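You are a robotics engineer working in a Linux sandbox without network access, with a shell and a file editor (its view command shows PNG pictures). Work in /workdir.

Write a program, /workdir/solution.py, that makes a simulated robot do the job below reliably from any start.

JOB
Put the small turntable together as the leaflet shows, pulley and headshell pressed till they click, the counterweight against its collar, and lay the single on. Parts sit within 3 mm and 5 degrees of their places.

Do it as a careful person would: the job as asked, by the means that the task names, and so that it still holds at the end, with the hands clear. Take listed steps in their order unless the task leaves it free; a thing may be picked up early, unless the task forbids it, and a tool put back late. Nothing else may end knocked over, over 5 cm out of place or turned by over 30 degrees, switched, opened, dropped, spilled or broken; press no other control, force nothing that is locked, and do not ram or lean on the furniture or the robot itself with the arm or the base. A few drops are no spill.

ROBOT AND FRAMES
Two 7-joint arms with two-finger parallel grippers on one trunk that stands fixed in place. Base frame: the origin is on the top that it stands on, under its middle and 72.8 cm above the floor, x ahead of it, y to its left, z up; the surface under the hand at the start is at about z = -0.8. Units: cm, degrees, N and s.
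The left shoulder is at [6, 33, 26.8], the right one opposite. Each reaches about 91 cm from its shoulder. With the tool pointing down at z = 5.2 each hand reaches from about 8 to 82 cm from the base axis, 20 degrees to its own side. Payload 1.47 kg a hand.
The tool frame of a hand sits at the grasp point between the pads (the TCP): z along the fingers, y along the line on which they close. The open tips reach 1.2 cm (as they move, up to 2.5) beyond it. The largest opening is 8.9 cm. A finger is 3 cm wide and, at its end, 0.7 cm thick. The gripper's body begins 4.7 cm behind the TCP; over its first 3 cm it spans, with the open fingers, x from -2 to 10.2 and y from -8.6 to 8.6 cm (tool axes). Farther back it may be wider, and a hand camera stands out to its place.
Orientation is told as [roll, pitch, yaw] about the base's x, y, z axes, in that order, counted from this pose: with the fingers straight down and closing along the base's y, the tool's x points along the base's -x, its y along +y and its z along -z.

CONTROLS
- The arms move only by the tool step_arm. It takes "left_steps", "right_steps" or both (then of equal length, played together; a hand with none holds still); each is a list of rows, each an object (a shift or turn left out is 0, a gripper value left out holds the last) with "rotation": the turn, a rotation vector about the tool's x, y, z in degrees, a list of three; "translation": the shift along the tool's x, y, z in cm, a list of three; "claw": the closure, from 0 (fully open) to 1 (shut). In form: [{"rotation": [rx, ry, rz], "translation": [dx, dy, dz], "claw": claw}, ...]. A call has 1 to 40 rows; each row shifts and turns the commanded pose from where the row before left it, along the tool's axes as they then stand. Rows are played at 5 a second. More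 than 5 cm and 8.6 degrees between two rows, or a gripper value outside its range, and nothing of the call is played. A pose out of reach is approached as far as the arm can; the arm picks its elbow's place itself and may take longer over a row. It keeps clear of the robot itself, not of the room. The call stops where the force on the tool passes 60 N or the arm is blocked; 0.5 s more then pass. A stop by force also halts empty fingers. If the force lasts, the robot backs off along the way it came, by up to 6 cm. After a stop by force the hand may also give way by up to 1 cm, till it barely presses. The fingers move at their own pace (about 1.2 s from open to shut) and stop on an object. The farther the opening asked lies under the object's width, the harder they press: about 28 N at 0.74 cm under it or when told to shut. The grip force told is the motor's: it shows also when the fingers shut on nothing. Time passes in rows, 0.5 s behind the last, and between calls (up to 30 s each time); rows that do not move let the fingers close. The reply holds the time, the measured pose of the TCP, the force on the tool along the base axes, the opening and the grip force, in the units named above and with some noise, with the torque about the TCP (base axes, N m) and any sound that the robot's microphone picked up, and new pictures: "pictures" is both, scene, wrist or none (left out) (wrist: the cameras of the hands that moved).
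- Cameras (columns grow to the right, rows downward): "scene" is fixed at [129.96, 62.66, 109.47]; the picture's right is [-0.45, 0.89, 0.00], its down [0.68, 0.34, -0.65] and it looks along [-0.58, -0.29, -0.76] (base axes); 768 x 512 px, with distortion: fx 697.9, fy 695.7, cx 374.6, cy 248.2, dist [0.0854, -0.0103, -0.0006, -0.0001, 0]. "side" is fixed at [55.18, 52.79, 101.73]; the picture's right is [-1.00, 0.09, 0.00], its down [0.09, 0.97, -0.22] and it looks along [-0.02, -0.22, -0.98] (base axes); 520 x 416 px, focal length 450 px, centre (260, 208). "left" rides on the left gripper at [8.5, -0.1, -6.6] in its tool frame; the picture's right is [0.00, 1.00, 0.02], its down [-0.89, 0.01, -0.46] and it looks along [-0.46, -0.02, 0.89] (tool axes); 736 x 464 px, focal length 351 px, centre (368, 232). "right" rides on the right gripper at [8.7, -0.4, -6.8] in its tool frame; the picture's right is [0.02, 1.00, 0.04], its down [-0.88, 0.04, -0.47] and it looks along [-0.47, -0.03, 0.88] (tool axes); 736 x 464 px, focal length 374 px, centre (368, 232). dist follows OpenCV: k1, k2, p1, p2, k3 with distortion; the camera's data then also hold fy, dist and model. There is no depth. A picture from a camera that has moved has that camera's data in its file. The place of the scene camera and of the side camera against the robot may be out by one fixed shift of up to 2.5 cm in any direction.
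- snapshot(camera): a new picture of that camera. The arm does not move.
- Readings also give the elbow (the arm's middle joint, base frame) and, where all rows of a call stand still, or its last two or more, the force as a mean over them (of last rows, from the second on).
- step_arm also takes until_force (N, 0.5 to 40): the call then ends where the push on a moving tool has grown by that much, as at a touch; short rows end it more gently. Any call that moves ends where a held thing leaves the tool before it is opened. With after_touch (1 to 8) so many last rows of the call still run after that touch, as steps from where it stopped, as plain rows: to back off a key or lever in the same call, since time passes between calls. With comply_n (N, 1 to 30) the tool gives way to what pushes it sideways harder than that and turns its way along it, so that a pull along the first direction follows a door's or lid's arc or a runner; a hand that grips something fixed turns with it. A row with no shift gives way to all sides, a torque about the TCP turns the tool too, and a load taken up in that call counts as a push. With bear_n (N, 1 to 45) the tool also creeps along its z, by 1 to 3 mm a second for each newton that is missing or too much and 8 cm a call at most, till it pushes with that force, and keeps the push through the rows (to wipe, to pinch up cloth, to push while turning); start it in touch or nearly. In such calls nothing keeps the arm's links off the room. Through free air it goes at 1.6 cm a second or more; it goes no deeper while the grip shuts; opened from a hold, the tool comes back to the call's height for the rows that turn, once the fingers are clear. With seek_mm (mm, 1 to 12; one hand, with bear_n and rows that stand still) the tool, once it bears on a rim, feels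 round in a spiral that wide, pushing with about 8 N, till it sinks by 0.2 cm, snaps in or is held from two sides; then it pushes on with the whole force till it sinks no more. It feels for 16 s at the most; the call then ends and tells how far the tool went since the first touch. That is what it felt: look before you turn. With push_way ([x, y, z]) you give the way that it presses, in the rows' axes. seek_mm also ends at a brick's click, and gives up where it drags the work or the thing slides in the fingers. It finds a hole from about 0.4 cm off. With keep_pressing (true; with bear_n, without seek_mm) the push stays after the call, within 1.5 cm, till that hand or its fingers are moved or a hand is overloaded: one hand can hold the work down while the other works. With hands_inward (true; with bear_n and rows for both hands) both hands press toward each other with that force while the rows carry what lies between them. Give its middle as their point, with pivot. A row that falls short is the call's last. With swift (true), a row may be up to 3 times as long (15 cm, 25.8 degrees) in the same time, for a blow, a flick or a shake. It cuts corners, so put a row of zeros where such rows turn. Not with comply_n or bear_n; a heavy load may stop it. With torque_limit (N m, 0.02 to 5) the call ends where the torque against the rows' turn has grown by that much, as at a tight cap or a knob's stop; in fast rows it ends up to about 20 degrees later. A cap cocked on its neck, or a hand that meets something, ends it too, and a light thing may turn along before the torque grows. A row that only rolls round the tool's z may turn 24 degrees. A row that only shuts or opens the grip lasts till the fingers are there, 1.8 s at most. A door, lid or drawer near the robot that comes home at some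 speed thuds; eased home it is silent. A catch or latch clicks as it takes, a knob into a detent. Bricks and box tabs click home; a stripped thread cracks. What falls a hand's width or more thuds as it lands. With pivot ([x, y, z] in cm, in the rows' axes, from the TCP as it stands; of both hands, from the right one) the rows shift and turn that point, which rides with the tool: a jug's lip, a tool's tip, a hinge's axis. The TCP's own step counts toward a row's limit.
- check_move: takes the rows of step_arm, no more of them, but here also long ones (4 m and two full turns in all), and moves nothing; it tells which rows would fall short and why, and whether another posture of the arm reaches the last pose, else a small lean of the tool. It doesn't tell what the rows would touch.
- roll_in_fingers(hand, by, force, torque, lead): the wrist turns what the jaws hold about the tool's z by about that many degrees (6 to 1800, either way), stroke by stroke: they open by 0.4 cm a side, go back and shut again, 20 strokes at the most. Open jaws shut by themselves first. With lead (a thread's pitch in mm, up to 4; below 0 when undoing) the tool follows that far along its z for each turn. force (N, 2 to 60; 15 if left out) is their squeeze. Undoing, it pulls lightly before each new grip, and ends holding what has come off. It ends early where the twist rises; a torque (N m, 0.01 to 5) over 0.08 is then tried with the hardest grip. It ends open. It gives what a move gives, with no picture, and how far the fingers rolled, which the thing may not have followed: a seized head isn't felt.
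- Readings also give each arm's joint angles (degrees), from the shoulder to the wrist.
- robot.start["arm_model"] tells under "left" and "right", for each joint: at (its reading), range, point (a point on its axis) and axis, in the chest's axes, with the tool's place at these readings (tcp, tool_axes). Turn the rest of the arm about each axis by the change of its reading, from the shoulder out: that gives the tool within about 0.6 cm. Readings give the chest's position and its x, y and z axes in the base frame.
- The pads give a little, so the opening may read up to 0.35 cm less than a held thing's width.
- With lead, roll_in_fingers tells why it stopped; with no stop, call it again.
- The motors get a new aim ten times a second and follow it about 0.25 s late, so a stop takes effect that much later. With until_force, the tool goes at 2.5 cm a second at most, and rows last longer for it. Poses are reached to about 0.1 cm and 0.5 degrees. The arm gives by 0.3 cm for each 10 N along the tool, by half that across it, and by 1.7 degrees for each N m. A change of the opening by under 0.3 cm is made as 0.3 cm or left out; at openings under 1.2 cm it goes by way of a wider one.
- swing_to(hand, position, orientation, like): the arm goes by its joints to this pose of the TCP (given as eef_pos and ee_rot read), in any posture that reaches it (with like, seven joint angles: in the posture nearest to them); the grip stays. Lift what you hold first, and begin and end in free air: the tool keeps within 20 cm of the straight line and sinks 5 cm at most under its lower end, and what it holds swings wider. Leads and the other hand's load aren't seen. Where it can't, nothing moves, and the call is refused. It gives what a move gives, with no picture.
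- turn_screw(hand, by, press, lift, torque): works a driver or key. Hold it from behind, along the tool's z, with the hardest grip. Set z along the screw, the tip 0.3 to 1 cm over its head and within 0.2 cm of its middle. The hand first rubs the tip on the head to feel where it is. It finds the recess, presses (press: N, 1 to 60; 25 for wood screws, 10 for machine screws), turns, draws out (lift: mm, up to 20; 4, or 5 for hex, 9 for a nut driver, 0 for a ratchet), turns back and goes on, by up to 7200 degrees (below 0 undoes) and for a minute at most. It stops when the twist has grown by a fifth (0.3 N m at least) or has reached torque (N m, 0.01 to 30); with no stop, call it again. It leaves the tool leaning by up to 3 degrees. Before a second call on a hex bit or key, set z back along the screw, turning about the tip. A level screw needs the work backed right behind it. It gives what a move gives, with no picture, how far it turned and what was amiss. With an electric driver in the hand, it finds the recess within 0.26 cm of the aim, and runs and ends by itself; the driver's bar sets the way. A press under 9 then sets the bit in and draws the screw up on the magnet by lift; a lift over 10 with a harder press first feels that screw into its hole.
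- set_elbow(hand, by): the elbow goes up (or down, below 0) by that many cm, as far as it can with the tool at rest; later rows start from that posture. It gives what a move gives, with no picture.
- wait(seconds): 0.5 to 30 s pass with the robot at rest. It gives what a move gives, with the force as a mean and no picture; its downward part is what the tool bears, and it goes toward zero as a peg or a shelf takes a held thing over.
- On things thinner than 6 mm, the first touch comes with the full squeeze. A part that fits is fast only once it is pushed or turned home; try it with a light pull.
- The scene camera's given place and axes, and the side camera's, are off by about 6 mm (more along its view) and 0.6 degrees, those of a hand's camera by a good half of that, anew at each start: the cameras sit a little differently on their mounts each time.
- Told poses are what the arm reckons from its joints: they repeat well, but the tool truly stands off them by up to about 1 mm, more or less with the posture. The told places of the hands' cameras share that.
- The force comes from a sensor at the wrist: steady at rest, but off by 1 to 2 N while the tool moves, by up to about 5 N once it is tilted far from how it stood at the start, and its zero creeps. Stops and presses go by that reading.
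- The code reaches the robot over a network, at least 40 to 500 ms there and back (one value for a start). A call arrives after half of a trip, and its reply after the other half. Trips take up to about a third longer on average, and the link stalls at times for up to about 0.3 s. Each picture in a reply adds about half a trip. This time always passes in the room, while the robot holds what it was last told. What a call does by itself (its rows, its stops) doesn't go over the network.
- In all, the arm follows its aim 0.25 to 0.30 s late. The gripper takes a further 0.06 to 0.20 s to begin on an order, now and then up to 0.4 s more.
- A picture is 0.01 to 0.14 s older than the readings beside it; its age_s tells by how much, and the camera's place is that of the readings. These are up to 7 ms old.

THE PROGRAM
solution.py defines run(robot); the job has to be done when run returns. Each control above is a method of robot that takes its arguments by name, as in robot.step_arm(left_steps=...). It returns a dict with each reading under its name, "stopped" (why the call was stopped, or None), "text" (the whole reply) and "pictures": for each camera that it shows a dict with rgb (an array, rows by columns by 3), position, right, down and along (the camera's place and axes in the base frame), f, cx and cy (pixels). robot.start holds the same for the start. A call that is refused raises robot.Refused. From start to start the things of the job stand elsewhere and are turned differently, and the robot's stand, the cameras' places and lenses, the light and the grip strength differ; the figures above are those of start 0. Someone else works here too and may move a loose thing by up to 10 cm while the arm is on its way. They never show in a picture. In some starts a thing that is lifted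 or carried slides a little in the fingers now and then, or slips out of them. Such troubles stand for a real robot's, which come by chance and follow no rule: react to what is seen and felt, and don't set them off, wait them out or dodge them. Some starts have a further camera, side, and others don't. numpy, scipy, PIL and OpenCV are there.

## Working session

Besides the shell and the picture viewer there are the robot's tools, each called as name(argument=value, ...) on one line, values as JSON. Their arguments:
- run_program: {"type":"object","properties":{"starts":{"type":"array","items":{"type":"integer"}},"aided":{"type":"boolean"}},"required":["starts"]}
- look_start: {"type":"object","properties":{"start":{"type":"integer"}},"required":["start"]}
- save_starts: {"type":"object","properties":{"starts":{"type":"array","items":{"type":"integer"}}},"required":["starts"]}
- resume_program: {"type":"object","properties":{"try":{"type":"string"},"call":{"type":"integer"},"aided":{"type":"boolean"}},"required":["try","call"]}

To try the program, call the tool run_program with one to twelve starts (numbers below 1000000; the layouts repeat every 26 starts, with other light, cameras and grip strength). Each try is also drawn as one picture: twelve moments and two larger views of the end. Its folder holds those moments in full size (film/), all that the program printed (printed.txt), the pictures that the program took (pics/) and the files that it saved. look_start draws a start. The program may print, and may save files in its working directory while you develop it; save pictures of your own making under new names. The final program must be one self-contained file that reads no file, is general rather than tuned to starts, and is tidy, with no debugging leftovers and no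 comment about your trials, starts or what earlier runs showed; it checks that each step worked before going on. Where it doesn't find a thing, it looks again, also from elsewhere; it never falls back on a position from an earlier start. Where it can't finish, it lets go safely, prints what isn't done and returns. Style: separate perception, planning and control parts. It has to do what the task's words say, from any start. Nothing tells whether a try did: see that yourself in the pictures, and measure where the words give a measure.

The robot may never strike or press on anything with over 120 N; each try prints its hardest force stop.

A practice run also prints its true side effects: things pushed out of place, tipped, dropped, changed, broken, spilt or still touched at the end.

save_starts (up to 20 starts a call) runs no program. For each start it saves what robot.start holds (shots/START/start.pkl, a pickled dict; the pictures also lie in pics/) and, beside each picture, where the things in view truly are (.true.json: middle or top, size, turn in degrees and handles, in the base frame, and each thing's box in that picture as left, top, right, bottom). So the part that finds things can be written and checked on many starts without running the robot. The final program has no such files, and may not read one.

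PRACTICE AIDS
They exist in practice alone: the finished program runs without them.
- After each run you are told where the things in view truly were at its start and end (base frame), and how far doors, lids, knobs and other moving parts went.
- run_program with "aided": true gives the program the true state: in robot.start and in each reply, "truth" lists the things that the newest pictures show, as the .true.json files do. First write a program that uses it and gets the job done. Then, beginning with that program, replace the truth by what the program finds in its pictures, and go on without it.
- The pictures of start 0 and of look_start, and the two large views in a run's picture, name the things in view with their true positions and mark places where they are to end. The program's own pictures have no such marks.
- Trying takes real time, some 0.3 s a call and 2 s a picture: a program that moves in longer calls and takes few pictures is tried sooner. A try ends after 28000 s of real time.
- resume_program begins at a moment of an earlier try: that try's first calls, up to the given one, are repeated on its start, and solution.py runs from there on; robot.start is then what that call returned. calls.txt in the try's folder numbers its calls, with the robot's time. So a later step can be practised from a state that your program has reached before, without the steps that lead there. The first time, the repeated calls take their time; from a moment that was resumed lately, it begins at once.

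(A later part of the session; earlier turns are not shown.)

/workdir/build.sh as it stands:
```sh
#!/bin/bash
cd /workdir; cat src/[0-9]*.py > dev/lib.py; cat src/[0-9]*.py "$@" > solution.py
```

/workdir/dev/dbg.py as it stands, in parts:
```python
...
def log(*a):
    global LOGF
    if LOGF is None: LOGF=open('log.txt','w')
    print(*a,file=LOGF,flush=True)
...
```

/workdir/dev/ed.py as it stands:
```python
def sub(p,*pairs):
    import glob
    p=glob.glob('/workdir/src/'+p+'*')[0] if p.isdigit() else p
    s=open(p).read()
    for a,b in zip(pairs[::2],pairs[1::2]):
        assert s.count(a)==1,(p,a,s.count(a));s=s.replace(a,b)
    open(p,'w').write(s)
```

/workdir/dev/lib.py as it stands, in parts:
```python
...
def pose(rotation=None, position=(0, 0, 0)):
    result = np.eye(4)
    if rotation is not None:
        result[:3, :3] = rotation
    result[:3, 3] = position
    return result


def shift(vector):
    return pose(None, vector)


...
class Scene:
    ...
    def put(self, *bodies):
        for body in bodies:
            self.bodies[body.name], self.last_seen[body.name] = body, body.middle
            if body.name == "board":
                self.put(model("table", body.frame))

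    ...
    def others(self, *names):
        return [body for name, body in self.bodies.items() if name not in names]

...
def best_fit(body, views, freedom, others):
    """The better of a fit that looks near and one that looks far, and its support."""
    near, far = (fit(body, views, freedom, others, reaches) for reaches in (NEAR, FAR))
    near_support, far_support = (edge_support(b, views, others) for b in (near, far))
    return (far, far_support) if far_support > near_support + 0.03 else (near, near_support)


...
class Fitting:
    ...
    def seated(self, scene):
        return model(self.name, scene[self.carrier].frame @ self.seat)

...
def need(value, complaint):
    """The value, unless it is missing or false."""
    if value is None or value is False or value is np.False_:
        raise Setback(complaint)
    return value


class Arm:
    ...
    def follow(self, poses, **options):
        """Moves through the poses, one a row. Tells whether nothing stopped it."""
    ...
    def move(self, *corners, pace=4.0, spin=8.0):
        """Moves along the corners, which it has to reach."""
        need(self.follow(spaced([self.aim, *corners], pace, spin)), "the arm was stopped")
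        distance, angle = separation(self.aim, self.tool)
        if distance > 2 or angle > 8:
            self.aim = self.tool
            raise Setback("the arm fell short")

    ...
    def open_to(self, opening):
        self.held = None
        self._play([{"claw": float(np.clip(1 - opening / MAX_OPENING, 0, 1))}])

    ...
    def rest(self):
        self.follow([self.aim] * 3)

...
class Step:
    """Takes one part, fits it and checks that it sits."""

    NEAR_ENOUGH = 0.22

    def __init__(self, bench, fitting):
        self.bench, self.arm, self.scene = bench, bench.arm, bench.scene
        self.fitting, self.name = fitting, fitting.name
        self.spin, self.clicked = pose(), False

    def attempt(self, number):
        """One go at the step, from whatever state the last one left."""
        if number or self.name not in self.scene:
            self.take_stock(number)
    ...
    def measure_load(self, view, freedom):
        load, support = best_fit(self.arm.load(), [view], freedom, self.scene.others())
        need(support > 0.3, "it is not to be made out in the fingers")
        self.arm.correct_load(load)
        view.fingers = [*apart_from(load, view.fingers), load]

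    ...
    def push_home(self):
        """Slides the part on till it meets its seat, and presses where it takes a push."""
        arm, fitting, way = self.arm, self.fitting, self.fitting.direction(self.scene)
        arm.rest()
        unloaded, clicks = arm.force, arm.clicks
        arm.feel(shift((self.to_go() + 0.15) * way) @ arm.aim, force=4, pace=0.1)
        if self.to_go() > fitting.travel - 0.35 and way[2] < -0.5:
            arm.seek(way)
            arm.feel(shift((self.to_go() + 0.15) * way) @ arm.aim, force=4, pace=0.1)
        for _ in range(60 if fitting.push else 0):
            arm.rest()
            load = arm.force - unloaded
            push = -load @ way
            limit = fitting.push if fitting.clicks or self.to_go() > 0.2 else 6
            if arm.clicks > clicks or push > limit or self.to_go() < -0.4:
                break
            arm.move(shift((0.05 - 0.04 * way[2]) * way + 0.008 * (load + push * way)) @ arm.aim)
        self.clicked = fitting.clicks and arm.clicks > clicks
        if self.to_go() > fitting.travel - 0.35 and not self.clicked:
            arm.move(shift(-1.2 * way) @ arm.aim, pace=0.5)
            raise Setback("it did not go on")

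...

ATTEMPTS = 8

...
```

run_program(starts=[1,3], aided=true)

```text
start 1: the program ran to its end; ended at 377 s after 322 calls; force stops 0; side effects: deck pulley is still touched; picture: runs/011_start1/film.png
truly, at the start (base frame, cm): turntable plinth middle [54.4, 13.3, 5.2], turned -170.0 degrees; idler wheel middle [26.5, 29.2, 0.8], turned 129.0 degrees; platter hub middle [78.4, 32.4, 2.9], turned 0.0 degrees; teal platter middle [30.1, 14.4, 3.0], turned 53.0 degrees; tone arm middle [18.1, 19.2, 4.4], turned 180.0 degrees; counterweight middle [43.5, 29.3, 1.5], turned 180.0 degrees; centre adaptor middle [56.2, 29.6, 1.0], turned 62.0 degrees; vinyl single middle [80.1, 14.1, 2.9], turned 169.0 degrees; motor pulley middle [47.6, 31.4, 1.0], turned -2.0 degrees; headshell middle [33.1, 28.2, 1.4], turned 24.0 degrees; leaflet middle [50.4, -13.3, 12.7], turned 171.0 degrees; red work board middle [54.3, 18.0, 2.7], turned 180.0 degrees
truly, at the end (base frame, cm): turntable plinth middle [53.6, 13.9, 5.2], turned -166.0 degrees; idler wheel middle [26.7, 29.2, 0.8], turned 129.0 degrees; platter hub middle [78.6, 32.3, 2.9], turned 0.0 degrees; teal platter middle [30.3, 14.3, 3.0], turned 53.0 degrees; tone arm middle [18.3, 19.2, 4.4], turned 180.0 degrees; counterweight middle [43.6, 29.3, 1.5], turned 180.0 degrees; centre adaptor middle [56.4, 29.6, 1.0], turned 62.0 degrees; vinyl single middle [80.3, 14.0, 2.9], turned 169.0 degrees; motor pulley middle [61.2, 19.6, 6.7], turned 56.0 degrees; headshell middle [33.2, 28.2, 1.4], turned 24.0 degrees; red work board middle [54.5, 18.0, 2.7], turned 180.0 degrees; leaflet middle [50.4, -13.3, 12.7], turned 171.0 degrees
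pulley: the arm fell short
pulley: the arm fell short
pulley: the arm fell short
pulley: the arm fell short
pulley: the arm fell short
pulley: the arm fell short
pulley: the arm fell short
pulley: the arm fell short
Not fitted: pulley, idler, hub, platter, tone arm, counterweight, headshell, adaptor, single.

start 3: the simulator could not run this start; take another
```

```bash
cd /workdir; sed -n '/==== -- attempt 0 pulley/,/attempt 1/p' runs/011_start1/log.txt | cut -c1-330; ls runs/011_start3
```

```text
==== -- attempt 0 pulley @21
sits: False [-5.64 19.63] 
-- take pulley @21
plan_picking: grasp 0 side -7 cost 2.7 
  #22 43.2 l step_ 1  p[26.98,29.27,21.93] r[0.0,-0.1,-109.9] F[0.1,0.4,0.2] w3.99 q[8,-56,1,160,1,76,79] 
  #23 46.2 l step_ 12  p[42.67,32.23,9.98] r[0.0,0.0,172.7] F[-0.1,0.1,0.2] w3.99 q[23,-8,-22,148,-4,39,-3] 
  #24 47.5 l swing 0  p[42.55,32.21,9.97] r[0.0,0.0,172.8] F[0.2,0.2,0.2] w3.99 q[1,-7,1,149,0,39,-6] 
  #25 snap left v14
best_fit: 0.76 pulley [47.56 31.34  1.03] tilt 0.9 yaw -7.1 ERR [-0.04 -0.06  0.03] (tilt 0 yaw -2.0) 
track_part: pulley [47.58 31.35  1.09] tilt 0.0 yaw -7.2 ERR [-0.02 -0.05  0.09] (tilt 0 yaw -2.0) 
  #26 48.8 l step_ 1  p[42.56,32.21,9.98] r[0.0,0.0,172.8] F[0.1,0.3,0.1] w2.59 q[1,-7,1,149,0,39,-6] 
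  #27 50.3 l step_ 4  p[47.58,31.32,6.13] r[0.0,-0.1,172.8] F[0.3,0.0,0.2] w2.59 q[1,7,1,140,0,33,-5] 
  #28 snap left v15
best_fit: 0.71 pulley [47.57 31.35  1.06] tilt 0.3 yaw -7.3 ERR [-0.03 -0.05  0.06] (tilt 0 yaw -2.0) 
track_part: pulley [47.57 31.35  1.06] tilt 0.0 yaw -7.5 ERR [-0.03 -0.05  0.06] (tilt 0 yaw -2.0) 
  #29 51.3 l step_ 1  p[47.57,31.35,6.14] r[0.0,0.0,172.3] F[0.0,0.5,0.4] w2.59 q[1,7,1,140,0,33,-5] 
  #30 53.9 l step_ 10 {'until_force': 7} p[47.55,31.35,3.06] r[0.0,0.0,172.3] F[0.0,0.2,0.2] w2.59 q[1,12,1,140,0,28,-5] 
  #31 55.3 l step_ 1  p[47.55,31.35,3.06] r[0.0,0.0,172.3] F[-0.1,0.3,0.1] w1.4 q[1,12,1,140,0,28,-5] 
  #32 56.5 l step_ 3  p[47.55,31.35,3.06] r[0.0,0.0,172.3] F[-0.3,0.3,0.1] w1.4 q[1,12,1,140,0,28,-5] 
  ~ pulley [47.6, 31.4, 1.0] -> [47.6, 31.4, 5.0] -2.0 0
  #33 58.5 l step_ 7  p[47.55,31.36,7.09] r[0.0,0.0,172.3] F[0.4,-0.3,0.0] w1.4 q[1,6,1,140,0,35,-5] 
-- offer pulley @33
  ~ pulley [47.6, 31.4, 5.0] -> [58.3, 15.5, 13.5] 46.0 0
  #34 60.8 l step_ 8  p[58.27,15.38,15.58] r[0.2,-0.3,-140.1] F[0.4,-0.4,0.2] w1.4 q[16,20,3,104,-1,56,59] 
  #35 snap left v16
-- measure pulley @35 held [ 0.   -0.    2.05]
best_fit: 0.82 pulley [58.23 15.39 13.44] tilt 2.4 yaw 39.9 ERR [-0.07 -0.11 -0.06] (tilt 0 yaw 46.0) 
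measure_load: pulley [58.23 15.39 13.44] tilt 2.4 yaw 39.9 ERR [-0.07 -0.11 -0.06] (tilt 0 yaw 46.0) | held [-0.01 -0.05  2.14] [ 0.04  0.   -1.  ] 
best_fit: 0.72 plinth [54.33 13.26  5.2 ] tilt 0.1 yaw -170.1 ERR [-0.07 -0.04 -0.  ] (tilt 0 yaw -170.0) 
  ~ pulley [58.3, 15.5, 13.5] -> [62.4, 18.5, 8.7] 46.0 2
  #36 62.4 l step_ 4  p[62.33,18.39,10.71] r[0.1,2.0,-140.1] F[-0.2,0.0,-0.1] w1.4 q[14,28,1,100,-3,51,57] 
  #37 snap left v17
-- measure pulley @37 held [-0.01 -0.05  2.14]
best_fit: 0.69 pulley [62.34 18.46  8.57] tilt 0.1 yaw 39.9 ERR [-0.06 -0.04 -0.13] (tilt 2 yaw 46.0) 
measure_load: pulley [62.34 18.46  8.57] tilt 0.1 yaw 39.9 ERR [-0.06 -0.04 -0.13] (tilt 2 yaw 46.0) | held [-0.02 -0.05  2.14] [ 0.04  0.   -1.  ] 
best_fit: 0.76 plinth [54.32 13.25  5.19] tilt 0.1 yaw -170.1 ERR [-0.08 -0.05 -0.01] (tilt 0 yaw -170.0) 
  ~ pulley [62.4, 18.5, 8.7] -> [62.4, 18.5, 7.9] 46.0 2
  #38 63.8 l step_ 2  p[62.31,18.37,9.98] r[0.1,1.9,-140.2] F[0.2,-0.1,0.0] w1.4 q[14,28,1,101,-3,50,57] 
  #39 64.6 l step_ 1  p[62.32,18.25,10.03] r[0.1,2.0,-140.2] F[-0.2,0.3,-0.2] w1.4 q[14,28,1,100,-3,50,57] 
  #40 65.5 l step_ 1  p[62.29,18.4,10.03] r[-0.1,2.1,-140.2] F[-0.2,1.4,-0.1] w1.4 q[14,28,1,100,-3,50,57] 
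  #41 66.3 l step_ 1  p[62.33,18.33,9.98] r[-0.3,2.2,-140.2] F[-0.2,0.1,0.1] w1.4 q[14,29,1,100,-3,50,57] 
-- push_home pulley @41
  #42 67.5 l step_ 3  p[62.33,18.33,9.99] r[-0.3,2.2,-140.2] F[-0.2,0.2,0.0] w1.4 q[14,29,1,100,-3,50,57] 
to_go: 1.26 
  ~ pulley [62.4, 18.5, 8.0] -> [62.4, 18.4, 7.6] 46.0 2
  #43 69.9 l step_ 17 {'until_force': 4} p[62.31,18.28,9.62] r[-0.4,2.2,-140.2] F[-0.3,0.3,0.3] w1.4 q[14,29,1,100,-3,50,57] stopped in row 9 (left hand): the force on the tool changed by as much as was asked; the commanded pose now lies on the row's line, as far along as the tool got
to_go: 0.89 
  ~ pulley [62.4, 18.4, 7.6] -> [62.4, 18.4, 6.8] 46.0 3
  #44 73.0 l step_ 5 {'bear_n': 8,'seek_mm': 3} p[62.26,18.29,8.79] r[-0.1,2.4,-140.1] F[-0.5,0.4,1.4] w1.4 q[14,29,1,101,-3,48,57] the left tool went since the first touch: [-0.06, 0.03, -0.8] | stopped in row 5 (left hand): it sank and bears again, or is held from two sides; the commanded pose is now the measured one
to_go: 0.06 
  #45 74.6 l step_ 5 {'until_force': 4} p[62.28,18.28,8.78] r[0.0,2.4,-140.1] F[-2.0,0.9,4.2] w1.4 q[14,30,1,101,-3,48,57] 
  #46 75.8 l step_ 3  p[62.28,18.28,8.78] r[0.0,2.4,-140.1] F[-1.8,0.8,4.2] w1.4 q[14,30,1,101,-3,48,57] 
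to_go: 0.05 
  #47 76.6 l step_ 1  p[62.29,18.28,8.78] r[0.0,2.4,-140.1] F[-2.7,1.0,6.1] w1.4 q[14,30,1,101,-3,48,57] 
  #48 77.8 l step_ 3  p[62.29,18.28,8.78] r[0.0,2.4,-140.1] F[-2.8,0.7,5.5] w1.4 q[14,30,1,101,-3,48,57] 
to_go: 0.05 
  #49 78.6 l step_ 1  p[62.29,18.28,8.77] r[0.0,2.4,-140.1] F[-4.0,0.9,7.4] w1.4 q[14,30,1,101,-3,48,57] 
  #50 79.8 l step_ 3  p[62.29,18.28,8.77] r[0.0,2.4,-140.1] F[-3.7,1.1,7.8] w1.4 q[14,30,1,101,-3,48,57] 
to_go: 0.04 
  #51 80.6 l step_ 1  p[62.29,18.28,8.77] r[0.1,2.5,-140.1] F[-2.7,1.4,8.6] w1.4 q[14,29,1,101,-3,48,57] 
  #52 81.8 l step_ 3  p[62.29,18.28,8.77] r[0.1,2.5,-140.1] F[-2.5,1.3,8.4] w1.4 q[14,29,1,101,-3,48,57] 
to_go: 0.04 
  #53 82.6 l step_ 1  p[62.28,18.28,8.77] r[0.2,2.5,-140.1] F[-2.8,0.5,9.9] w1.4 q[14,29,1,102,-3,48,57] 
  #54 83.8 l step_ 3  p[62.29,18.28,8.77] r[0.2,2.5,-140.1] F[-2.8,0.4,9.8] w1.4 q[14,29,1,102,-3,48,57] 
to_go: 0.04 
  #55 84.6 l step_ 1  p[62.29,18.28,8.77] r[0.2,2.5,-140.1] F[-3.7,0.7,11.5] w1.4 q[14,29,1,102,-3,48,57] 
  #56 85.8 l step_ 3  p[62.29,18.28,8.77] r[0.2,2.5,-140.1] F[-3.7,0.6,11.5] w1.4 q[14,29,1,102,-3,48,57] 
to_go: 0.04 
  #57 86.6 l step_ 1  p[62.29,18.28,8.77] r[0.2,2.5,-140.1] F[-3.4,0.6,11.3] w1.4 q[14,29,1,102,-3,48,57] 
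  #58 87.8 l step_ 3  p[62.29,18.28,8.77] r[0.2,2.5,-140.1] F[-3.4,0.5,11.5] w1.4 q[14,29,1,102,-3,48,57] 
to_go: 0.04 
  #59 88.6 l step_ 1  p[62.29,18.28,8.76] r[0.2,2.5,-140.1] F[-4.6,1.0,13.3] w1.4 q[14,29,1,102,-3,48,57] 
  #60 89.8 l step_ 3  p[62.3,18.28,8.76] r[0.2,2.5,-140.1] F[-4.6,1.0,13.3] w1.4 q[14,29,1,102,-3,48,57] 
to_go: 0.03 
  #61 90.6 l step_ 1  p[62.29,18.28,8.76] r[0.3,2.7,-140.1] F[-3.5,1.2,13.9] w1.4 q[14,29,1,102,-3,47,57] 
  #62 91.8 l step_ 3  p[62.29,18.28,8.76] r[0.3,2.7,-140.1] F[-3.8,1.0,14.3] w1.4 q[14,29,1,102,-3,47,57] 
to_go: 0.03 
  #63 92.6 l step_ 1  p[62.29,18.28,8.76] r[0.3,2.7,-140.1] F[-4.4,1.3,15.7] w1.4 q[14,29,1,102,-3,47,57] 
  #64 93.8 l step_ 3  p[62.3,18.28,8.76] r[0.3,2.7,-140.1] F[-4.4,1.4,15.8] w1.4 q[14,29,1,102,-3,47,57] 
to_go: 0.03 
  #65 94.6 l step_ 1  p[62.3,18.28,8.75] r[0.3,2.7,-140.1] F[-5.6,1.9,17.4] w1.4 q[14,29,1,102,-3,47,57] 
  #66 95.8 l step_ 3  p[62.3,18.28,8.75] r[0.3,2.7,-140.1] F[-5.3,1.8,17.6] w1.4 q[14,29,1,102,-3,47,57] 
to_go: 0.02 
  #67 96.6 l step_ 1  p[62.29,18.28,8.75] r[0.4,2.8,-140.1] F[-4.6,2.2,18.5] w1.4 q[14,29,1,102,-3,47,58] 
  #68 97.8 l step_ 3  p[62.3,18.28,8.75] r[0.4,2.8,-140.1] F[-4.6,2.2,18.3] w1.4 q[14,29,1,102,-3,47,58] 
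to_go: 0.02 
  #69 98.6 l step_ 1  p[62.29,18.29,8.75] r[0.5,2.8,-140.1] F[-4.7,1.0,19.8] w1.4 q[14,29,1,102,-3,47,57] 
  #70 99.8 l step_ 3  p[62.3,18.29,8.75] r[0.5,2.8,-140.1] F[-4.8,1.1,19.8] w1.4 q[14,29,1,102,-3,47,57] 
to_go: 0.02 
  #71 100.6 l step_ 1  p[62.29,18.29,8.74] r[0.6,2.9,-140.1] F[-3.6,1.2,20.5] w1.4 q[14,29,1,102,-3,47,57] 
  #72 101.8 l step_ 3  p[62.29,18.29,8.74] r[0.6,2.9,-140.1] F[-3.5,1.2,20.1] w1.4 q[14,29,1,102,-3,47,57] 
to_go: 0.01 
  #73 102.5 l step_ 1  p[62.29,18.29,8.74] r[0.6,3.0,-140.1] F[-4.5,1.3,22.1] w1.4 q[14,29,1,102,-3,47,57] 
  #74 103.8 l step_ 3  p[62.29,18.29,8.74] r[0.6,3.0,-140.1] F[-4.5,1.2,22.3] w1.4 q[14,29,1,102,-3,46,57] 
to_go: 0.01 
  #75 104.5 l step_ 1  p[62.29,18.29,8.74] r[0.6,3.0,-140.1] F[-4.2,1.5,22.2] w1.4 q[14,29,1,102,-3,46,57] 
  #76 105.8 l step_ 3  p[62.3,18.29,8.74] r[0.6,3.0,-140.1] F[-4.5,1.5,21.8] w1.4 q[14,29,1,102,-3,46,57] 
to_go: 0.01 
  #77 106.5 l step_ 1  p[62.3,18.28,8.74] r[0.6,3.0,-140.1] F[-5.5,1.8,24.0] w1.4 q[14,29,1,102,-3,47,57] 
  #78 107.8 l step_ 3  p[62.3,18.28,8.74] r[0.6,3.0,-140.1] F[-5.6,1.7,23.9] w1.4 q[14,29,1,102,-3,46,58] 
to_go: 0.01 
  #79 108.5 l step_ 1  p[62.29,18.29,8.74] r[0.8,3.1,-140.1] F[-4.4,0.5,23.9] w1.4 q[14,29,1,103,-3,46,57] 
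  #80 109.8 l step_ 3  p[62.29,18.29,8.74] r[0.9,3.1,-140.1] F[-3.4,1.0,23.9] w1.4 q[14,29,1,103,-3,46,57] 
to_go: 0.01 
  #81 110.5 l step_ 1  p[62.29,18.29,8.74] r[0.9,3.1,-140.1] F[-4.5,1.2,25.7] w1.4 q[14,29,1,103,-3,46,57] 
  #82 111.7 l step_ 3  p[62.29,18.29,8.74] r[0.9,3.1,-140.1] F[-4.5,1.1,25.7] w1.4 q[14,29,1,103,-3,46,57] 
to_go: 0.01 
  #83 112.5 l step_ 1  p[62.29,18.29,8.73] r[1.0,3.2,-140.1] F[-3.4,1.3,26.3] w1.4 q[14,29,1,103,-3,46,58] 
  #84 113.7 l step_ 3  p[62.29,18.29,8.73] r[1.0,3.2,-140.1] F[-3.4,1.2,26.3] w1.4 q[15,29,1,103,-3,46,58] 
to_go: 0.00 
  #85 114.5 l step_ 1  p[62.29,18.29,8.73] r[1.0,3.2,-140.0] F[-4.7,1.5,27.8] w1.4 q[15,29,1,103,-3,46,58] 
==== -- attempt 1 pulley @85
log.txt
pics
printed.txt
solution.py
```

```bash
cd /workdir && cat > lg.sh <<'E'
#!/bin/bash
# lg.sh run from to : compact log excerpt
f=$(ls -d runs/$1*/ | head -1)log.txt
sed -n "/${2:-.}/,/${3:-ZZZ}/p" $f | sed -e 's/ q\[[^]]*\]//' -e 's/; the commanded pose.*//' -e 's/ (left hand): the force on the tool changed by as much as was asked/ F/' -e 's/ l step_//' -e "s/'until_force'/uf/" | grep -v "snap left\|snap right" | cut -c1-${W:-200}
E
chmod +x lg.sh; cat runs/011_start3/printed.txt | tail -5; grep -c . runs/011_start3/log.txt; grep "====\|heard" runs/011_start3/log.txt | cut -c1-170; ./lg.sh 011_start3 | tail -12; grep -h "heard" -B6 runs/005_start1/printed.txt | cut -c1-170 | head -40
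```

```text
pulley: the arm fell short
pulley: the arm fell short
pulley: the arm fell short
pulley: the arm fell short
pulley: the arm fell short
654
==== -- attempt 0 pulley @23
==== -- attempt 1 pulley @86
==== -- attempt 2 pulley @146
==== -- attempt 3 pulley @150
==== -- attempt 4 pulley @205
==== -- attempt 5 pulley @265
==== -- attempt 6 pulley @269
==== -- attempt 7 pulley @328
  #352 439.6 1  p[67.11,13.99,8.34] r[-0.6,8.4,-154.8] F[-2.8,1.3,6.2] w1.37 
  #353 440.8 3  p[67.11,13.99,8.34] r[-0.6,8.4,-154.8] F[-2.7,1.0,6.1] w1.37 
to_go: 0.20 
  #354 441.6 1  p[67.12,13.99,8.33] r[-0.6,8.4,-154.8] F[-3.7,1.4,7.8] w1.37 
  #355 442.8 3  p[67.12,13.99,8.33] r[-0.6,8.4,-154.8] F[-3.7,1.4,7.7] w1.37 
to_go: 0.19 
  #356 443.6 1  p[67.12,13.99,8.33] r[-0.6,8.4,-154.8] F[-4.6,1.5,9.2] w1.37 
  #357 444.8 3  p[67.12,13.99,8.33] r[-0.6,8.4,-154.8] F[-4.5,1.7,9.2] w1.37 
to_go: 0.19 
  #358 445.6 1  p[67.12,13.99,8.33] r[-0.5,8.4,-154.8] F[-4.1,1.0,10.1] w1.37 
  #359 446.8 3  p[67.12,13.99,8.33] r[-0.5,8.5,-154.8] F[-4.1,1.0,10.1] w1.37 
to_go: 0.19 
  #31 40.3 l step_ 1  p[62.33,18.3,9.48] r[0.1,0.5,-140.3] F[-5.1,2.2,12.3] M[0.0,0.12,0.02] w1.4 g27.7 q[11,30,5,100,-4,50,57] 
left to go 0.8642001098266654
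  #32 41.1 l step_ 1  p[62.34,18.29,9.48] r[0.0,0.4,-140.3] F[-8.1,2.2,14.6] M[0.06,0.16,0.03] w1.4 g28.2 q[11,30,5,99,-4,51,57] 
left to go 0.8642001098266654
  #33 41.9 l step_ 1  p[62.34,18.3,9.48] r[0.0,0.4,-140.3] F[-8.0,2.1,14.5] M[0.07,0.17,0.02] w1.4 g28.1 q[11,30,5,99,-4,51,57] 
left to go 0.8642001098266654
  #34 42.7 l step_ 1  p[62.31,18.33,8.61] r[0.2,0.4,-140.2] F[0.7,0.1,2.6] M[-0.03,-0.01,0.01] w1.4 g28.2 q[10,30,5,100,-3,49,57] heard: snap
--
  #174 215.8 l step_ 1  p[43.72,19.14,11.01] r[0.0,0.2,99.9] F[0.2,0.5,0.1] M[-0.09,0.0,0.02] w1.57 g28.0 q[46,-2,-26,141,-1,41,-59] 
  #175 216.6 l step_ 1  p[43.71,19.15,11.01] r[0.0,0.2,99.9] F[0.0,0.6,0.3] M[-0.1,-0.02,0.02] w1.57 g27.8 q[46,-2,-26,141,-1,41,-59] 
  #176 217.4 l step_ 1  p[43.65,19.0,10.98] r[0.0,0.2,100.3] F[0.0,0.0,0.2] M[-0.01,-0.02,0.02] w1.57 g27.8 q[46,-2,-25,141,-1,41,-58] 
  #177 218.2 l step_ 1  p[43.71,19.07,11.1] r[0.0,0.2,99.9] F[-0.3,0.7,-0.5] M[-0.13,-0.07,0.01] w1.57 g28.2 q[46,-3,-26,141,-1,41,-59] 
  #178 219.0 l step_ 1  p[43.71,19.13,10.97] r[-0.1,0.3,99.9] F[0.0,0.1,0.1] M[-0.03,-0.03,0.01] w1.57 g28.4 q[46,-2,-26,141,-1,41,-59] 
  #179 220.2 l step_ 3  p[43.71,19.13,10.97] r[-0.1,0.3,99.9] F[0.3,0.1,0.4] M[-0.03,0.01,0.01] w1.57 g27.6 q[46,-2,-26,141,-1,41,-59] 
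  #180 223.9 l step_ 17 {'until_force': 5} p[43.85,18.14,10.92] r[0.0,0.4,100.0] F[0.3,-0.3,-1.1] M[0.15,0.05,0.03] w1.57 g28.1 q[46,-2,-25,140,0,41,-58] heard: snap | st
```

```bash
cd /workdir && ./lg.sh 011_start3 "offer pulley @3" "#56 " | grep -v "^to_go"; grep -h "heard" -B14 -A14 runs/005_start1/printed.txt | grep -v "^left" | cut -c1-150 | head -18
```

```text
-- offer pulley @35
  ~ pulley [53.2, 26.1, 5.0] -> [59.9, 10.0, 13.5] -17.0 1
  #36 64.2 7  p[59.99,9.99,15.38] r[0.3,0.2,-160.1] F[-0.4,0.1,0.0] w1.41 
-- measure pulley @37 held [ 0.   -0.    2.05]
best_fit: 0.75 pulley [59.91  9.93 13.32] tilt 2.2 yaw 19.9 ERR [ 0.01 -0.07 -0.18] (tilt 1 yaw -17.0) 
measure_load: pulley [59.91  9.93 13.32] tilt 2.2 yaw 19.9 ERR [ 0.01 -0.07 -0.18] (tilt 1 yaw -17.0) | held [-0.1   0.02  2.06] [ 0.04 -0.   -1.  ] 
best_fit: 0.77 plinth [57.23  9.99  5.04] tilt 0.1 yaw 169.8 ERR [ 0.03 -0.01 -0.16] (tilt 0 yaw 170.0) 
  ~ pulley [59.9, 10.0, 13.5] -> [66.5, 12.1, 8.6] -17.0 3
  #38 66.0 5  p[66.53,12.12,10.51] r[-0.2,2.3,-160.1] F[-0.3,0.2,-0.1] w1.41 
-- measure pulley @39 held [-0.1   0.02  2.06]
best_fit: 0.77 pulley [66.53 12.1   8.4 ] tilt 0.3 yaw 19.9 ERR [ 0.03  0.   -0.2 ] (tilt 3 yaw -17.0) 
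measure_load: pulley [66.53 12.1   8.4 ] tilt 0.3 yaw 19.9 ERR [ 0.03  0.   -0.2 ] (tilt 3 yaw -17.0) | held [-0.09  0.02  2.11] [ 0.04 -0.   -1.  ] 
best_fit: 0.80 plinth [57.23  9.99  5.03] tilt 0.1 yaw 169.8 ERR [ 0.03 -0.01 -0.17] (tilt 0 yaw 170.0) 
  ~ pulley [66.5, 12.1, 8.6] -> [66.5, 12.1, 8.0] -17.0 3
  #40 67.4 2  p[66.53,12.08,9.91] r[-0.3,2.9,-160.2] F[-0.7,0.2,-0.1] w1.41 
-- push_home pulley @40
  #41 68.6 3  p[66.53,12.09,9.9] r[-0.3,2.9,-160.2] F[-0.6,-0.1,0.0] w1.41 
  ~ pulley [66.5, 12.1, 8.0] -> [66.5, 12.1, 7.5] -17.0 3
  #42 71.1 18 {uf: 4} p[66.48,12.08,9.42] r[-0.3,2.8,-160.2] F[-0.7,0.2,0.5] w1.41 stopped in row 10 F
  ~ pulley [66.5, 12.1, 7.5] -> [66.5, 12.1, 6.7] -16.0 1
  #43 79.9 5 {'bear_n': 8,'seek_mm': 3} p[66.43,12.12,8.59] r[0.4,3.8,-159.8] F[-0.6,0.0,0.6] w1.37 the left tool went since the first touch: [-0.05, 0.03, -0.02] | stopped in row 5 (left hand): it sa
  #44 81.5 5 {uf: 4} p[66.47,12.11,8.59] r[0.4,3.9,-159.8] F[-1.1,0.4,3.4] w1.37 
  #45 82.7 3  p[66.47,12.1,8.59] r[0.4,3.9,-159.8] F[-1.2,0.4,3.3] w1.37 
  #46 83.5 1  p[66.48,12.1,8.58] r[0.4,3.8,-159.8] F[-3.1,1.0,5.4] w1.37 
  #47 84.7 3  p[66.48,12.1,8.58] r[0.4,3.8,-159.8] F[-3.1,1.1,5.4] w1.37 
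  #48 85.5 1  p[66.47,12.1,8.58] r[0.5,3.9,-159.9] F[-2.2,0.4,6.1] w1.37 
  #49 86.7 3  p[66.47,12.1,8.58] r[0.5,3.9,-159.9] F[-2.2,0.4,6.0] w1.37 
  #50 87.5 1  p[66.47,12.1,8.58] r[0.5,3.9,-159.9] F[-3.1,0.7,7.6] w1.37 
  #51 88.7 3  p[66.47,12.1,8.58] r[0.5,3.9,-159.9] F[-3.1,0.6,7.5] w1.37 
  #52 89.5 1  p[66.48,12.1,8.58] r[0.5,3.9,-159.9] F[-4.0,0.8,9.0] w1.37 
  #53 90.7 3  p[66.48,12.1,8.58] r[0.5,3.9,-159.9] F[-4.0,0.8,9.1] w1.37 
  #54 91.5 1  p[66.47,12.1,8.58] r[0.5,4.0,-159.8] F[-3.5,1.5,10.0] w1.37 
  #55 92.7 3  p[66.47,12.1,8.58] r[0.5,4.0,-159.8] F[-3.4,1.5,9.9] w1.37 
  #56 93.5 1  p[66.47,12.1,8.58] r[0.5,4.0,-159.8] F[-3.4,1.5,10.0] w1.37 
-- offer pulley @331
  ~ pulley [67.0, 13.9, 8.9] -> [59.9, 11.2, 11.6] 2.0 2
  #332 411.9 5  p[60.0,11.2,13.01] r[-0.7,2.6,-155.5] F[-0.4,0.1,0.6] w1.37 
-- measure pulley @333 held [-0.27  0.01  1.67]
best_fit: 0.77 pulley [59.81 11.15 11.34] tilt 1.3 yaw 24.3 ERR [-0.09 -0.05 -0.16] (tilt 2 yaw 2.0) 
measure_load: pulley [59.81 11.15 11.34] tilt 1.3 yaw 24.3 ERR [-0.09 -0.05 -0.16] (tilt 2 yaw 2.0) | held [-0.27 -0.01  1.66] [ 0.07 -0.   -1.  ] 
best_fit: 0.74 plinth [58.13 11.19  5.03] tilt 0.1 yaw 174.8 ERR [ 0.03 -0.01 -0.17] (tilt 0 yaw 175.0) 
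  ~ pulley [59.9, 11.2, 11.5] -> [66.5, 13.9, 7.4] 2.0 12
  #334 413.8 5  p[66.66,13.98,8.73] r[-0.2,2.6,-155.1] F[-11.5,0.0,12.8] w1.37 
-- measure pulley @335 held [-0.27 -0.01  1.66]
best_fit: 0.77 pulley [66.24 13.77  7.05] tilt 5.4 yaw 24.9 ERR [-0.26 -0.13 -0.35] (tilt 12 yaw 2.0) 
measure_load: pulley [66.24 13.77  7.05] tilt 5.4 yaw 24.9 ERR [-0.26 -0.13 -0.35] (tilt 12 yaw 2.0) | held [-0.54  0.02  1.65] [ 0.14 -0.   -0.99] 
best_fit: 0.75 plinth [58.13 11.18  5.03] tilt 0.1 yaw 174.8 ERR [ 0.03 -0.02 -0.17] (tilt 0 yaw 175.0) 
  ~ pulley [66.5, 13.9, 7.4] -> [66.5, 13.7, 7.0] 2.0 10
  #336 415.2 2  p[66.67,13.76,8.31] r[-0.3,6.8,-155.6] F[-14.2,-3.1,16.1] w1.37 
  ~ plinth [58.1, 11.2, 5.2] -> [58.8, 11.6, 5.2] 176.0 0
  ~ pulley [66.5, 13.7, 7.0] -> [67.1, 14.3, 7.0] 3.0 9
  #337 416.0 1  p[67.28,14.3,8.34] r[-0.6,7.9,-155.1] F[-7.7,-2.4,5.5] w1.37 
  ~ pulley [67.1, 14.3, 7.0] -> [67.2, 14.3, 7.3] 3.0 9
  #338 416.8 1  p[67.33,14.31,8.59] r[-0.5,7.9,-155.3] F[-4.3,-1.9,-0.6] w1.37 
  ~ pulley [67.2, 14.3, 7.3] -> [67.6, 14.4, 8.2] 3.0 8
  #339 417.6 1  p[67.68,14.5,9.49] r[-0.3,8.4,-155.1] F[-0.4,0.1,0.1] w1.37 
  #340 418.4 1  p[67.59,14.25,9.53] r[-0.2,7.9,-155.1] F[-0.2,0.6,0.4] w1.37 
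-- push_home pulley @340
  #341 419.6 3  p[67.6,14.25,9.54] r[-0.2,7.9,-155.1] F[-0.2,0.7,0.4] w1.37 
  ~ pulley [67.5, 14.2, 8.2] -> [67.5, 14.2, 7.6] 3.0 9
  #342 422.3 18 {uf: 4} p[67.61,14.25,8.93] r[-0.2,7.9,-155.1] F[-0.4,0.7,0.9] w1.37 stopped in row 11 F
  ~ pulley [67.5, 14.2, 7.6] -> [66.9, 13.9, 7.1] 4.0 7
  #343 429.9 5 {'bear_n': 8,'seek_mm': 3} p[67.07,13.97,8.34] r[-0.6,8.3,-154.9] F[-0.6,0.4,0.4] w1.37 the left tool went since the first touch: [-0.57, -0.26, -0.6] | stopped in row 5 (left hand): it
  #344 431.6 6 {uf: 4} p[67.11,14.0,8.34] r[-0.5,8.3,-154.9] F[-0.3,0.6,1.0] w1.37 stopped in row 5 F
  #345 432.8 3  p[67.11,14.0,8.34] r[-0.5,8.3,-154.9] F[-0.5,0.4,0.8] w1.37 
  #346 433.6 1  p[67.11,13.99,8.34] r[-0.5,8.3,-154.9] F[-1.2,0.8,2.6] w1.37 
  #347 434.8 3  p[67.11,13.99,8.34] r[-0.6,8.3,-154.9] F[-0.8,0.6,2.9] w1.37 
  #348 435.6 1  p[67.11,13.99,8.34] r[-0.6,8.3,-154.9] F[-1.8,1.0,4.5] w1.37 
  #349 436.8 3  p[67.11,13.99,8.34] r[-0.6,8.3,-154.9] F[-1.8,0.9,4.6] w1.37 
  #350 437.6 1  p[67.11,13.99,8.34] r[-0.6,8.4,-154.8] F[-2.8,1.1,6.1] w1.37 
  #351 438.8 3  p[67.11,13.99,8.34] r[-0.6,8.4,-154.8] F[-2.7,1.0,6.0] w1.37 
  #352 439.6 1  p[67.11,13.99,8.34] r[-0.6,8.4,-154.8] F[-2.8,1.3,6.2] w1.37 
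  #353 440.8 3  p[67.11,13.99,8.34] r[-0.6,8.4,-154.8] F[-2.7,1.0,6.1] w1.37 
  #354 441.6 1  p[67.12,13.99,8.33] r[-0.6,8.4,-154.8] F[-3.7,1.4,7.8] w1.37 
  #355 442.8 3  p[67.12,13.99,8.33] r[-0.6,8.4,-154.8] F[-3.7,1.4,7.7] w1.37 
  #356 443.6 1  p[67.12,13.99,8.33] r[-0.6,8.4,-154.8] F[-4.6,1.5,9.2] w1.37 
  #357 444.8 3  p[67.12,13.99,8.33] r[-0.6,8.4,-154.8] F[-4.5,1.7,9.2] w1.37 
  #358 445.6 1  p[67.12,13.99,8.33] r[-0.5,8.4,-154.8] F[-4.1,1.0,10.1] w1.37 
  #359 446.8 3  p[67.12,13.99,8.33] r[-0.5,8.5,-154.8] F[-4.1,1.0,10.1] w1.37 
  #27 37.0 l step_ 1  p[62.33,18.29,9.49] r[0.1,0.4,-140.3] F[-4.0,1.0,7.9] M[0.05,0.09,0.02] w1.4 g28.1 q[11,30,5,99,-3,51,57] 
  #28 37.8 l step_ 1  p[62.33,18.29,9.49] r[0.0,0.4,-140.3] F[-5.0,1.3,9.3] M[0.05,0.11,0.02] w1.4 g28.1 q[11,30,5,99,-3,51,57] 
  #29 38.6 l step_ 1  p[62.33,18.3,9.49] r[0.0,0.4,-140.3] F[-5.0,1.4,9.5] M[0.03,0.1,0.03] w1.4 g28.2 q[11,30,5,99,-3,51,57] 
  #30 39.5 l step_ 1  p[62.33,18.3,9.49] r[0.0,0.4,-140.3] F[-5.9,1.8,11.3] M[0.03,0.15,0.02] w1.4 g27.7 q[11,30,5,99,-4,51,57] 
  #31 40.3 l step_ 1  p[62.33,18.3,9.48] r[0.1,0.5,-140.3] F[-5.1,2.2,12.3] M[0.0,0.12,0.02] w1.4 g27.7 q[11,30,5,100,-4,50,57] 
  #32 41.1 l step_ 1  p[62.34,18.29,9.48] r[0.0,0.4,-140.3] F[-8.1,2.2,14.6] M[0.06,0.16,0.03] w1.4 g28.2 q[11,30,5,99,-4,51,57] 
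  #33 41.9 l step_ 1  p[62.34,18.3,9.48] r[0.0,0.4,-140.3] F[-8.0,2.1,14.5] M[0.07,0.17,0.02] w1.4 g28.1 q[11,30,5,99,-4,51,57] 
  #34 42.7 l step_ 1  p[62.31,18.33,8.61] r[0.2,0.4,-140.2] F[0.7,0.1,2.6] M[-0.03,-0.01,0.01] w1.4 g28.2 q[10,30,5,100,-3,49,57] heard: snap
  #35 43.5 l step_ 1  p[62.34,18.32,8.57] r[0.2,0.3,-140.3] F[-0.7,0.7,3.1] M[-0.08,-0.09,0.02] w1.4 g27.6 q[10,30,5,100,-3,49,56] 
  #36 44.3 l step_ 1  p[62.34,18.32,8.57] r[0.2,0.3,-140.3] F[-1.5,0.9,4.9] M[-0.04,-0.02,0.02] w1.4 g28.1 q[10,30,5,100,-3,49,57] 
TRUTH pulley [62.4, 18.4, 6.6] 37.0 0
TRUTH plinth [54.4, 13.3, 5.2] -170.0 0
  #38 46.0 l step_ 1  p[62.33,18.32,8.56] r[0.2,0.3,-140.3] F[0.0,0.0,0.3] M[0.0,-0.02,0.01] w2.42 g0.1 q[10,30,5,100,-3,49,57] 
  #39 47.8 l step_ 6  p[62.34,18.28,13.39] r[-0.4,0.2,-140.3] F[-0.4,-0.1,-0.2] M[0.01,-0.07,0.0] w2.42 g0.1 q[11,27,5,97,-3,57,56] 
TRUTH pulley [62.4, 18.4, 6.6] 37.0 0
seat [62.32 18.36  6.59] 0.6811019536253065
===== idler
pick cost 4.780375770986035 119 0 0.7681047916412354
```

```bash
cd /workdir && python3 - <<'E'
exec(open('/workdir/dev/ed.py').read())
sub('80','''        load, support = best_fit(self.arm.load(), [view], freedom, self.scene.others())
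        need(support > 0.3,''','''        """Fits the part in the fingers, as having stayed put unless it has plainly slid."""
        (load, support), slid = (best_fit(self.arm.load(), [view], spread, self.scene.others())
                                 for spread in (self.STEADY, freedom))
        if slid[1] > support + 0.08 or self.fitting.is_disc:
            load, support = slid
        need(support > 0.3,''','''    NEAR_ENOUGH = 0.22
''','''    NEAR_ENOUGH = 0.22
    STEADY = (0.1, 0.05, 0.05, 0.05, 0.1, 0.1)
''','''            arm.rest()
            load = arm.force''','''            load = arm.force''',
'arm.move(shift((0.05 - 0.04 * way[2]) * way + 0.008 * (load + push * way)) @ arm.aim)','arm.follow([shift((0.08 - 0.12 * way[2]) * way + 0.025 * (load + push * way)) @ arm.aim])',
'range(60 if','range(30 if','ATTEMPTS = 8','ATTEMPTS = 1','''                break
    missing''','''                bench.arm.open_to(4);bench.arm.move(shift(5*Z)@bench.arm.tool);bench.scene.put(fitting.seated(bench.scene));bench.scene.assembled.append(fitting.name)
    missing''','''        self.clicked = fitting.clicks and arm.clicks > clicks
''','''        self.clicked = fitting.clicks and arm.clicks > clicks
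        arm.move(arm.tool, pace=0.5)
''')
E
./build.sh dev/dbg.py dev/hook.py
```

```text
(no output)
```

run_program(starts=[1,3,4], aided=true)

```text
start 1: the program ran to its end; ended at 401 s after 264 calls; force stops 0; side effects: none; picture: runs/012_start1/film.png
truly, at the start (base frame, cm): turntable plinth middle [54.4, 13.3, 5.2], turned -170.0 degrees; idler wheel middle [26.5, 29.2, 0.8], turned 129.0 degrees; platter hub middle [78.4, 32.4, 2.9], turned 0.0 degrees; teal platter middle [30.1, 14.4, 3.0], turned 53.0 degrees; tone arm middle [18.1, 19.2, 4.4], turned 180.0 degrees; counterweight middle [43.5, 29.3, 1.5], turned 180.0 degrees; centre adaptor middle [56.2, 29.6, 1.0], turned 62.0 degrees; vinyl single middle [80.1, 14.1, 2.9], turned 169.0 degrees; motor pulley middle [47.6, 31.4, 1.0], turned -2.0 degrees; headshell middle [33.1, 28.2, 1.4], turned 24.0 degrees; leaflet middle [50.4, -13.3, 12.7], turned 171.0 degrees; red work board middle [54.3, 18.0, 2.7], turned 180.0 degrees
truly, at the end (base frame, cm): turntable plinth middle [54.4, 13.3, 5.2], turned -170.0 degrees; idler wheel middle [60.8, 16.8, 6.7], turned -167.0 degrees; platter hub middle [57.8, 13.9, 7.1], turned 32.0 degrees; teal platter middle [57.9, 13.9, 8.1], turned 112.0 degrees; tone arm middle [45.4, 9.4, 8.6], turned -170.0 degrees; counterweight middle [46.6, 3.1, 9.5], turned -169.0 degrees; centre adaptor middle [57.8, 13.9, 9.3], turned 33.0 degrees; vinyl single middle [57.8, 13.9, 8.7], turned 174.0 degrees; motor pulley middle [62.4, 18.4, 6.6], turned 41.0 degrees; headshell middle [43.0, 18.5, 9.4], turned -170.0 degrees; red work board middle [54.3, 18.0, 2.7], turned 180.0 degrees; leaflet middle [50.4, -13.3, 12.7], turned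 171.0 degrees
The turntable is put together.

start 3: the program ran to its end; ended at 401 s after 275 calls; force stops 0; side effects: none; picture: runs/012_start3/film.png
truly, at the start (base frame, cm): turntable plinth middle [57.2, 10.0, 5.2], turned 170.0 degrees; idler wheel middle [49.7, 33.8, -0.1], turned 36.0 degrees; platter hub middle [79.2, 25.9, 2.9], turned 179.0 degrees; teal platter middle [34.3, 11.8, 3.0], turned 12.0 degrees; tone arm middle [22.4, 16.8, 4.3], turned 179.0 degrees; counterweight middle [47.8, 26.5, 1.4], turned 179.0 degrees; centre adaptor middle [69.7, 25.0, 1.0], turned -62.0 degrees; vinyl single middle [84.3, 10.8, 2.8], turned -4.0 degrees; motor pulley middle [53.3, 26.0, 1.0], turned -41.0 degrees; headshell middle [39.0, 25.3, 1.3], turned -142.0 degrees; leaflet middle [57.3, -15.3, 12.6], turned 175.0 degrees; red work board middle [58.5, 15.1, 2.6], turned 179.0 degrees
truly, at the end (base frame, cm): turntable plinth middle [57.2, 10.0, 5.2], turned 170.0 degrees; idler wheel middle [64.5, 11.1, 6.7], turned 110.0 degrees; platter hub middle [60.6, 9.4, 7.1], turned -155.0 degrees; teal platter middle [60.6, 9.4, 8.1], turned -9.0 degrees; tone arm middle [47.5, 9.5, 8.6], turned 170.0 degrees; counterweight middle [46.3, 3.2, 9.4], turned 170.0 degrees; centre adaptor middle [60.7, 9.3, 9.3], turned -22.0 degrees; vinyl single middle [60.7, 9.4, 9.7], turned -28.0 degrees; motor pulley middle [66.5, 12.1, 6.7], turned -4.0 degrees; headshell middle [39.0, 25.3, 1.3], turned -142.0 degrees; red work board middle [58.6, 15.1, 2.6], turned 179.0 degrees; leaflet middle [57.3, -15.3, 12.6], turned 175.0 degrees
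pulley: it does not sit
headshell: there is no way to grasp it
single: it does not sit
The turntable is put together.

start 4: the program ran to its end; ended at 435 s after 272 calls; force stops 0; side effects: none; picture: runs/012_start4/film.png
truly, at the start (base frame, cm): turntable plinth middle [56.7, 17.8, 5.4], turned -169.0 degrees; idler wheel middle [74.4, 38.0, 1.0], turned 31.0 degrees; platter hub middle [81.9, 37.3, 3.1], turned 143.0 degrees; teal platter middle [34.4, 15.8, 3.2], turned 117.0 degrees; tone arm middle [21.9, 19.3, 4.6], turned -173.0 degrees; counterweight middle [45.9, 32.3, 1.7], turned -173.0 degrees; centre adaptor middle [67.9, 35.2, 1.2], turned -29.0 degrees; vinyl single middle [84.0, 21.4, 3.1], turned 29.0 degrees; motor pulley middle [61.0, 37.3, 1.2], turned -143.0 degrees; headshell middle [37.5, 32.7, 1.6], turned 55.0 degrees; leaflet middle [62.3, -9.2, 12.9], turned -167.0 degrees; red work board middle [58.0, 22.4, 2.9], turned -173.0 degrees
truly, at the end (base frame, cm): turntable plinth middle [56.4, 17.3, 5.4], turned -168.0 degrees; idler wheel middle [62.6, 21.1, 6.9], turned 108.0 degrees; platter hub middle [59.8, 18.0, 7.3], turned 160.0 degrees; teal platter middle [59.8, 18.0, 8.3], turned 124.0 degrees; tone arm middle [47.6, 13.2, 8.8], turned -168.0 degrees; counterweight middle [48.9, 6.9, 9.7], turned -168.0 degrees; centre adaptor middle [59.8, 18.0, 9.5], turned 5.0 degrees; vinyl single middle [83.8, 21.3, 3.1], turned 29.0 degrees; motor pulley middle [64.2, 22.8, 7.0], turned 153.0 degrees; headshell middle [44.9, 22.4, 9.4], turned -168.0 degrees; red work board middle [57.7, 22.2, 2.9], turned -173.0 degrees; leaflet middle [62.3, -9.2, 12.9], turned -167.0 degrees; blue shorts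 middle [99.4, -7.0, 2.8], its own corners (two of the hem, then the upper outer ends) [[94.7, -6.0, -0.2], [96.8, -18.5, -0.2], [107.7, -18.2, 0.2], [109.2, -4.9, -0.1]], the middle of its top edge [102.4, -14.5, -0.2], 18% lying open
pulley: it does not sit
headshell: it does not sit
single: the fingers met something
The turntable is put together.
```

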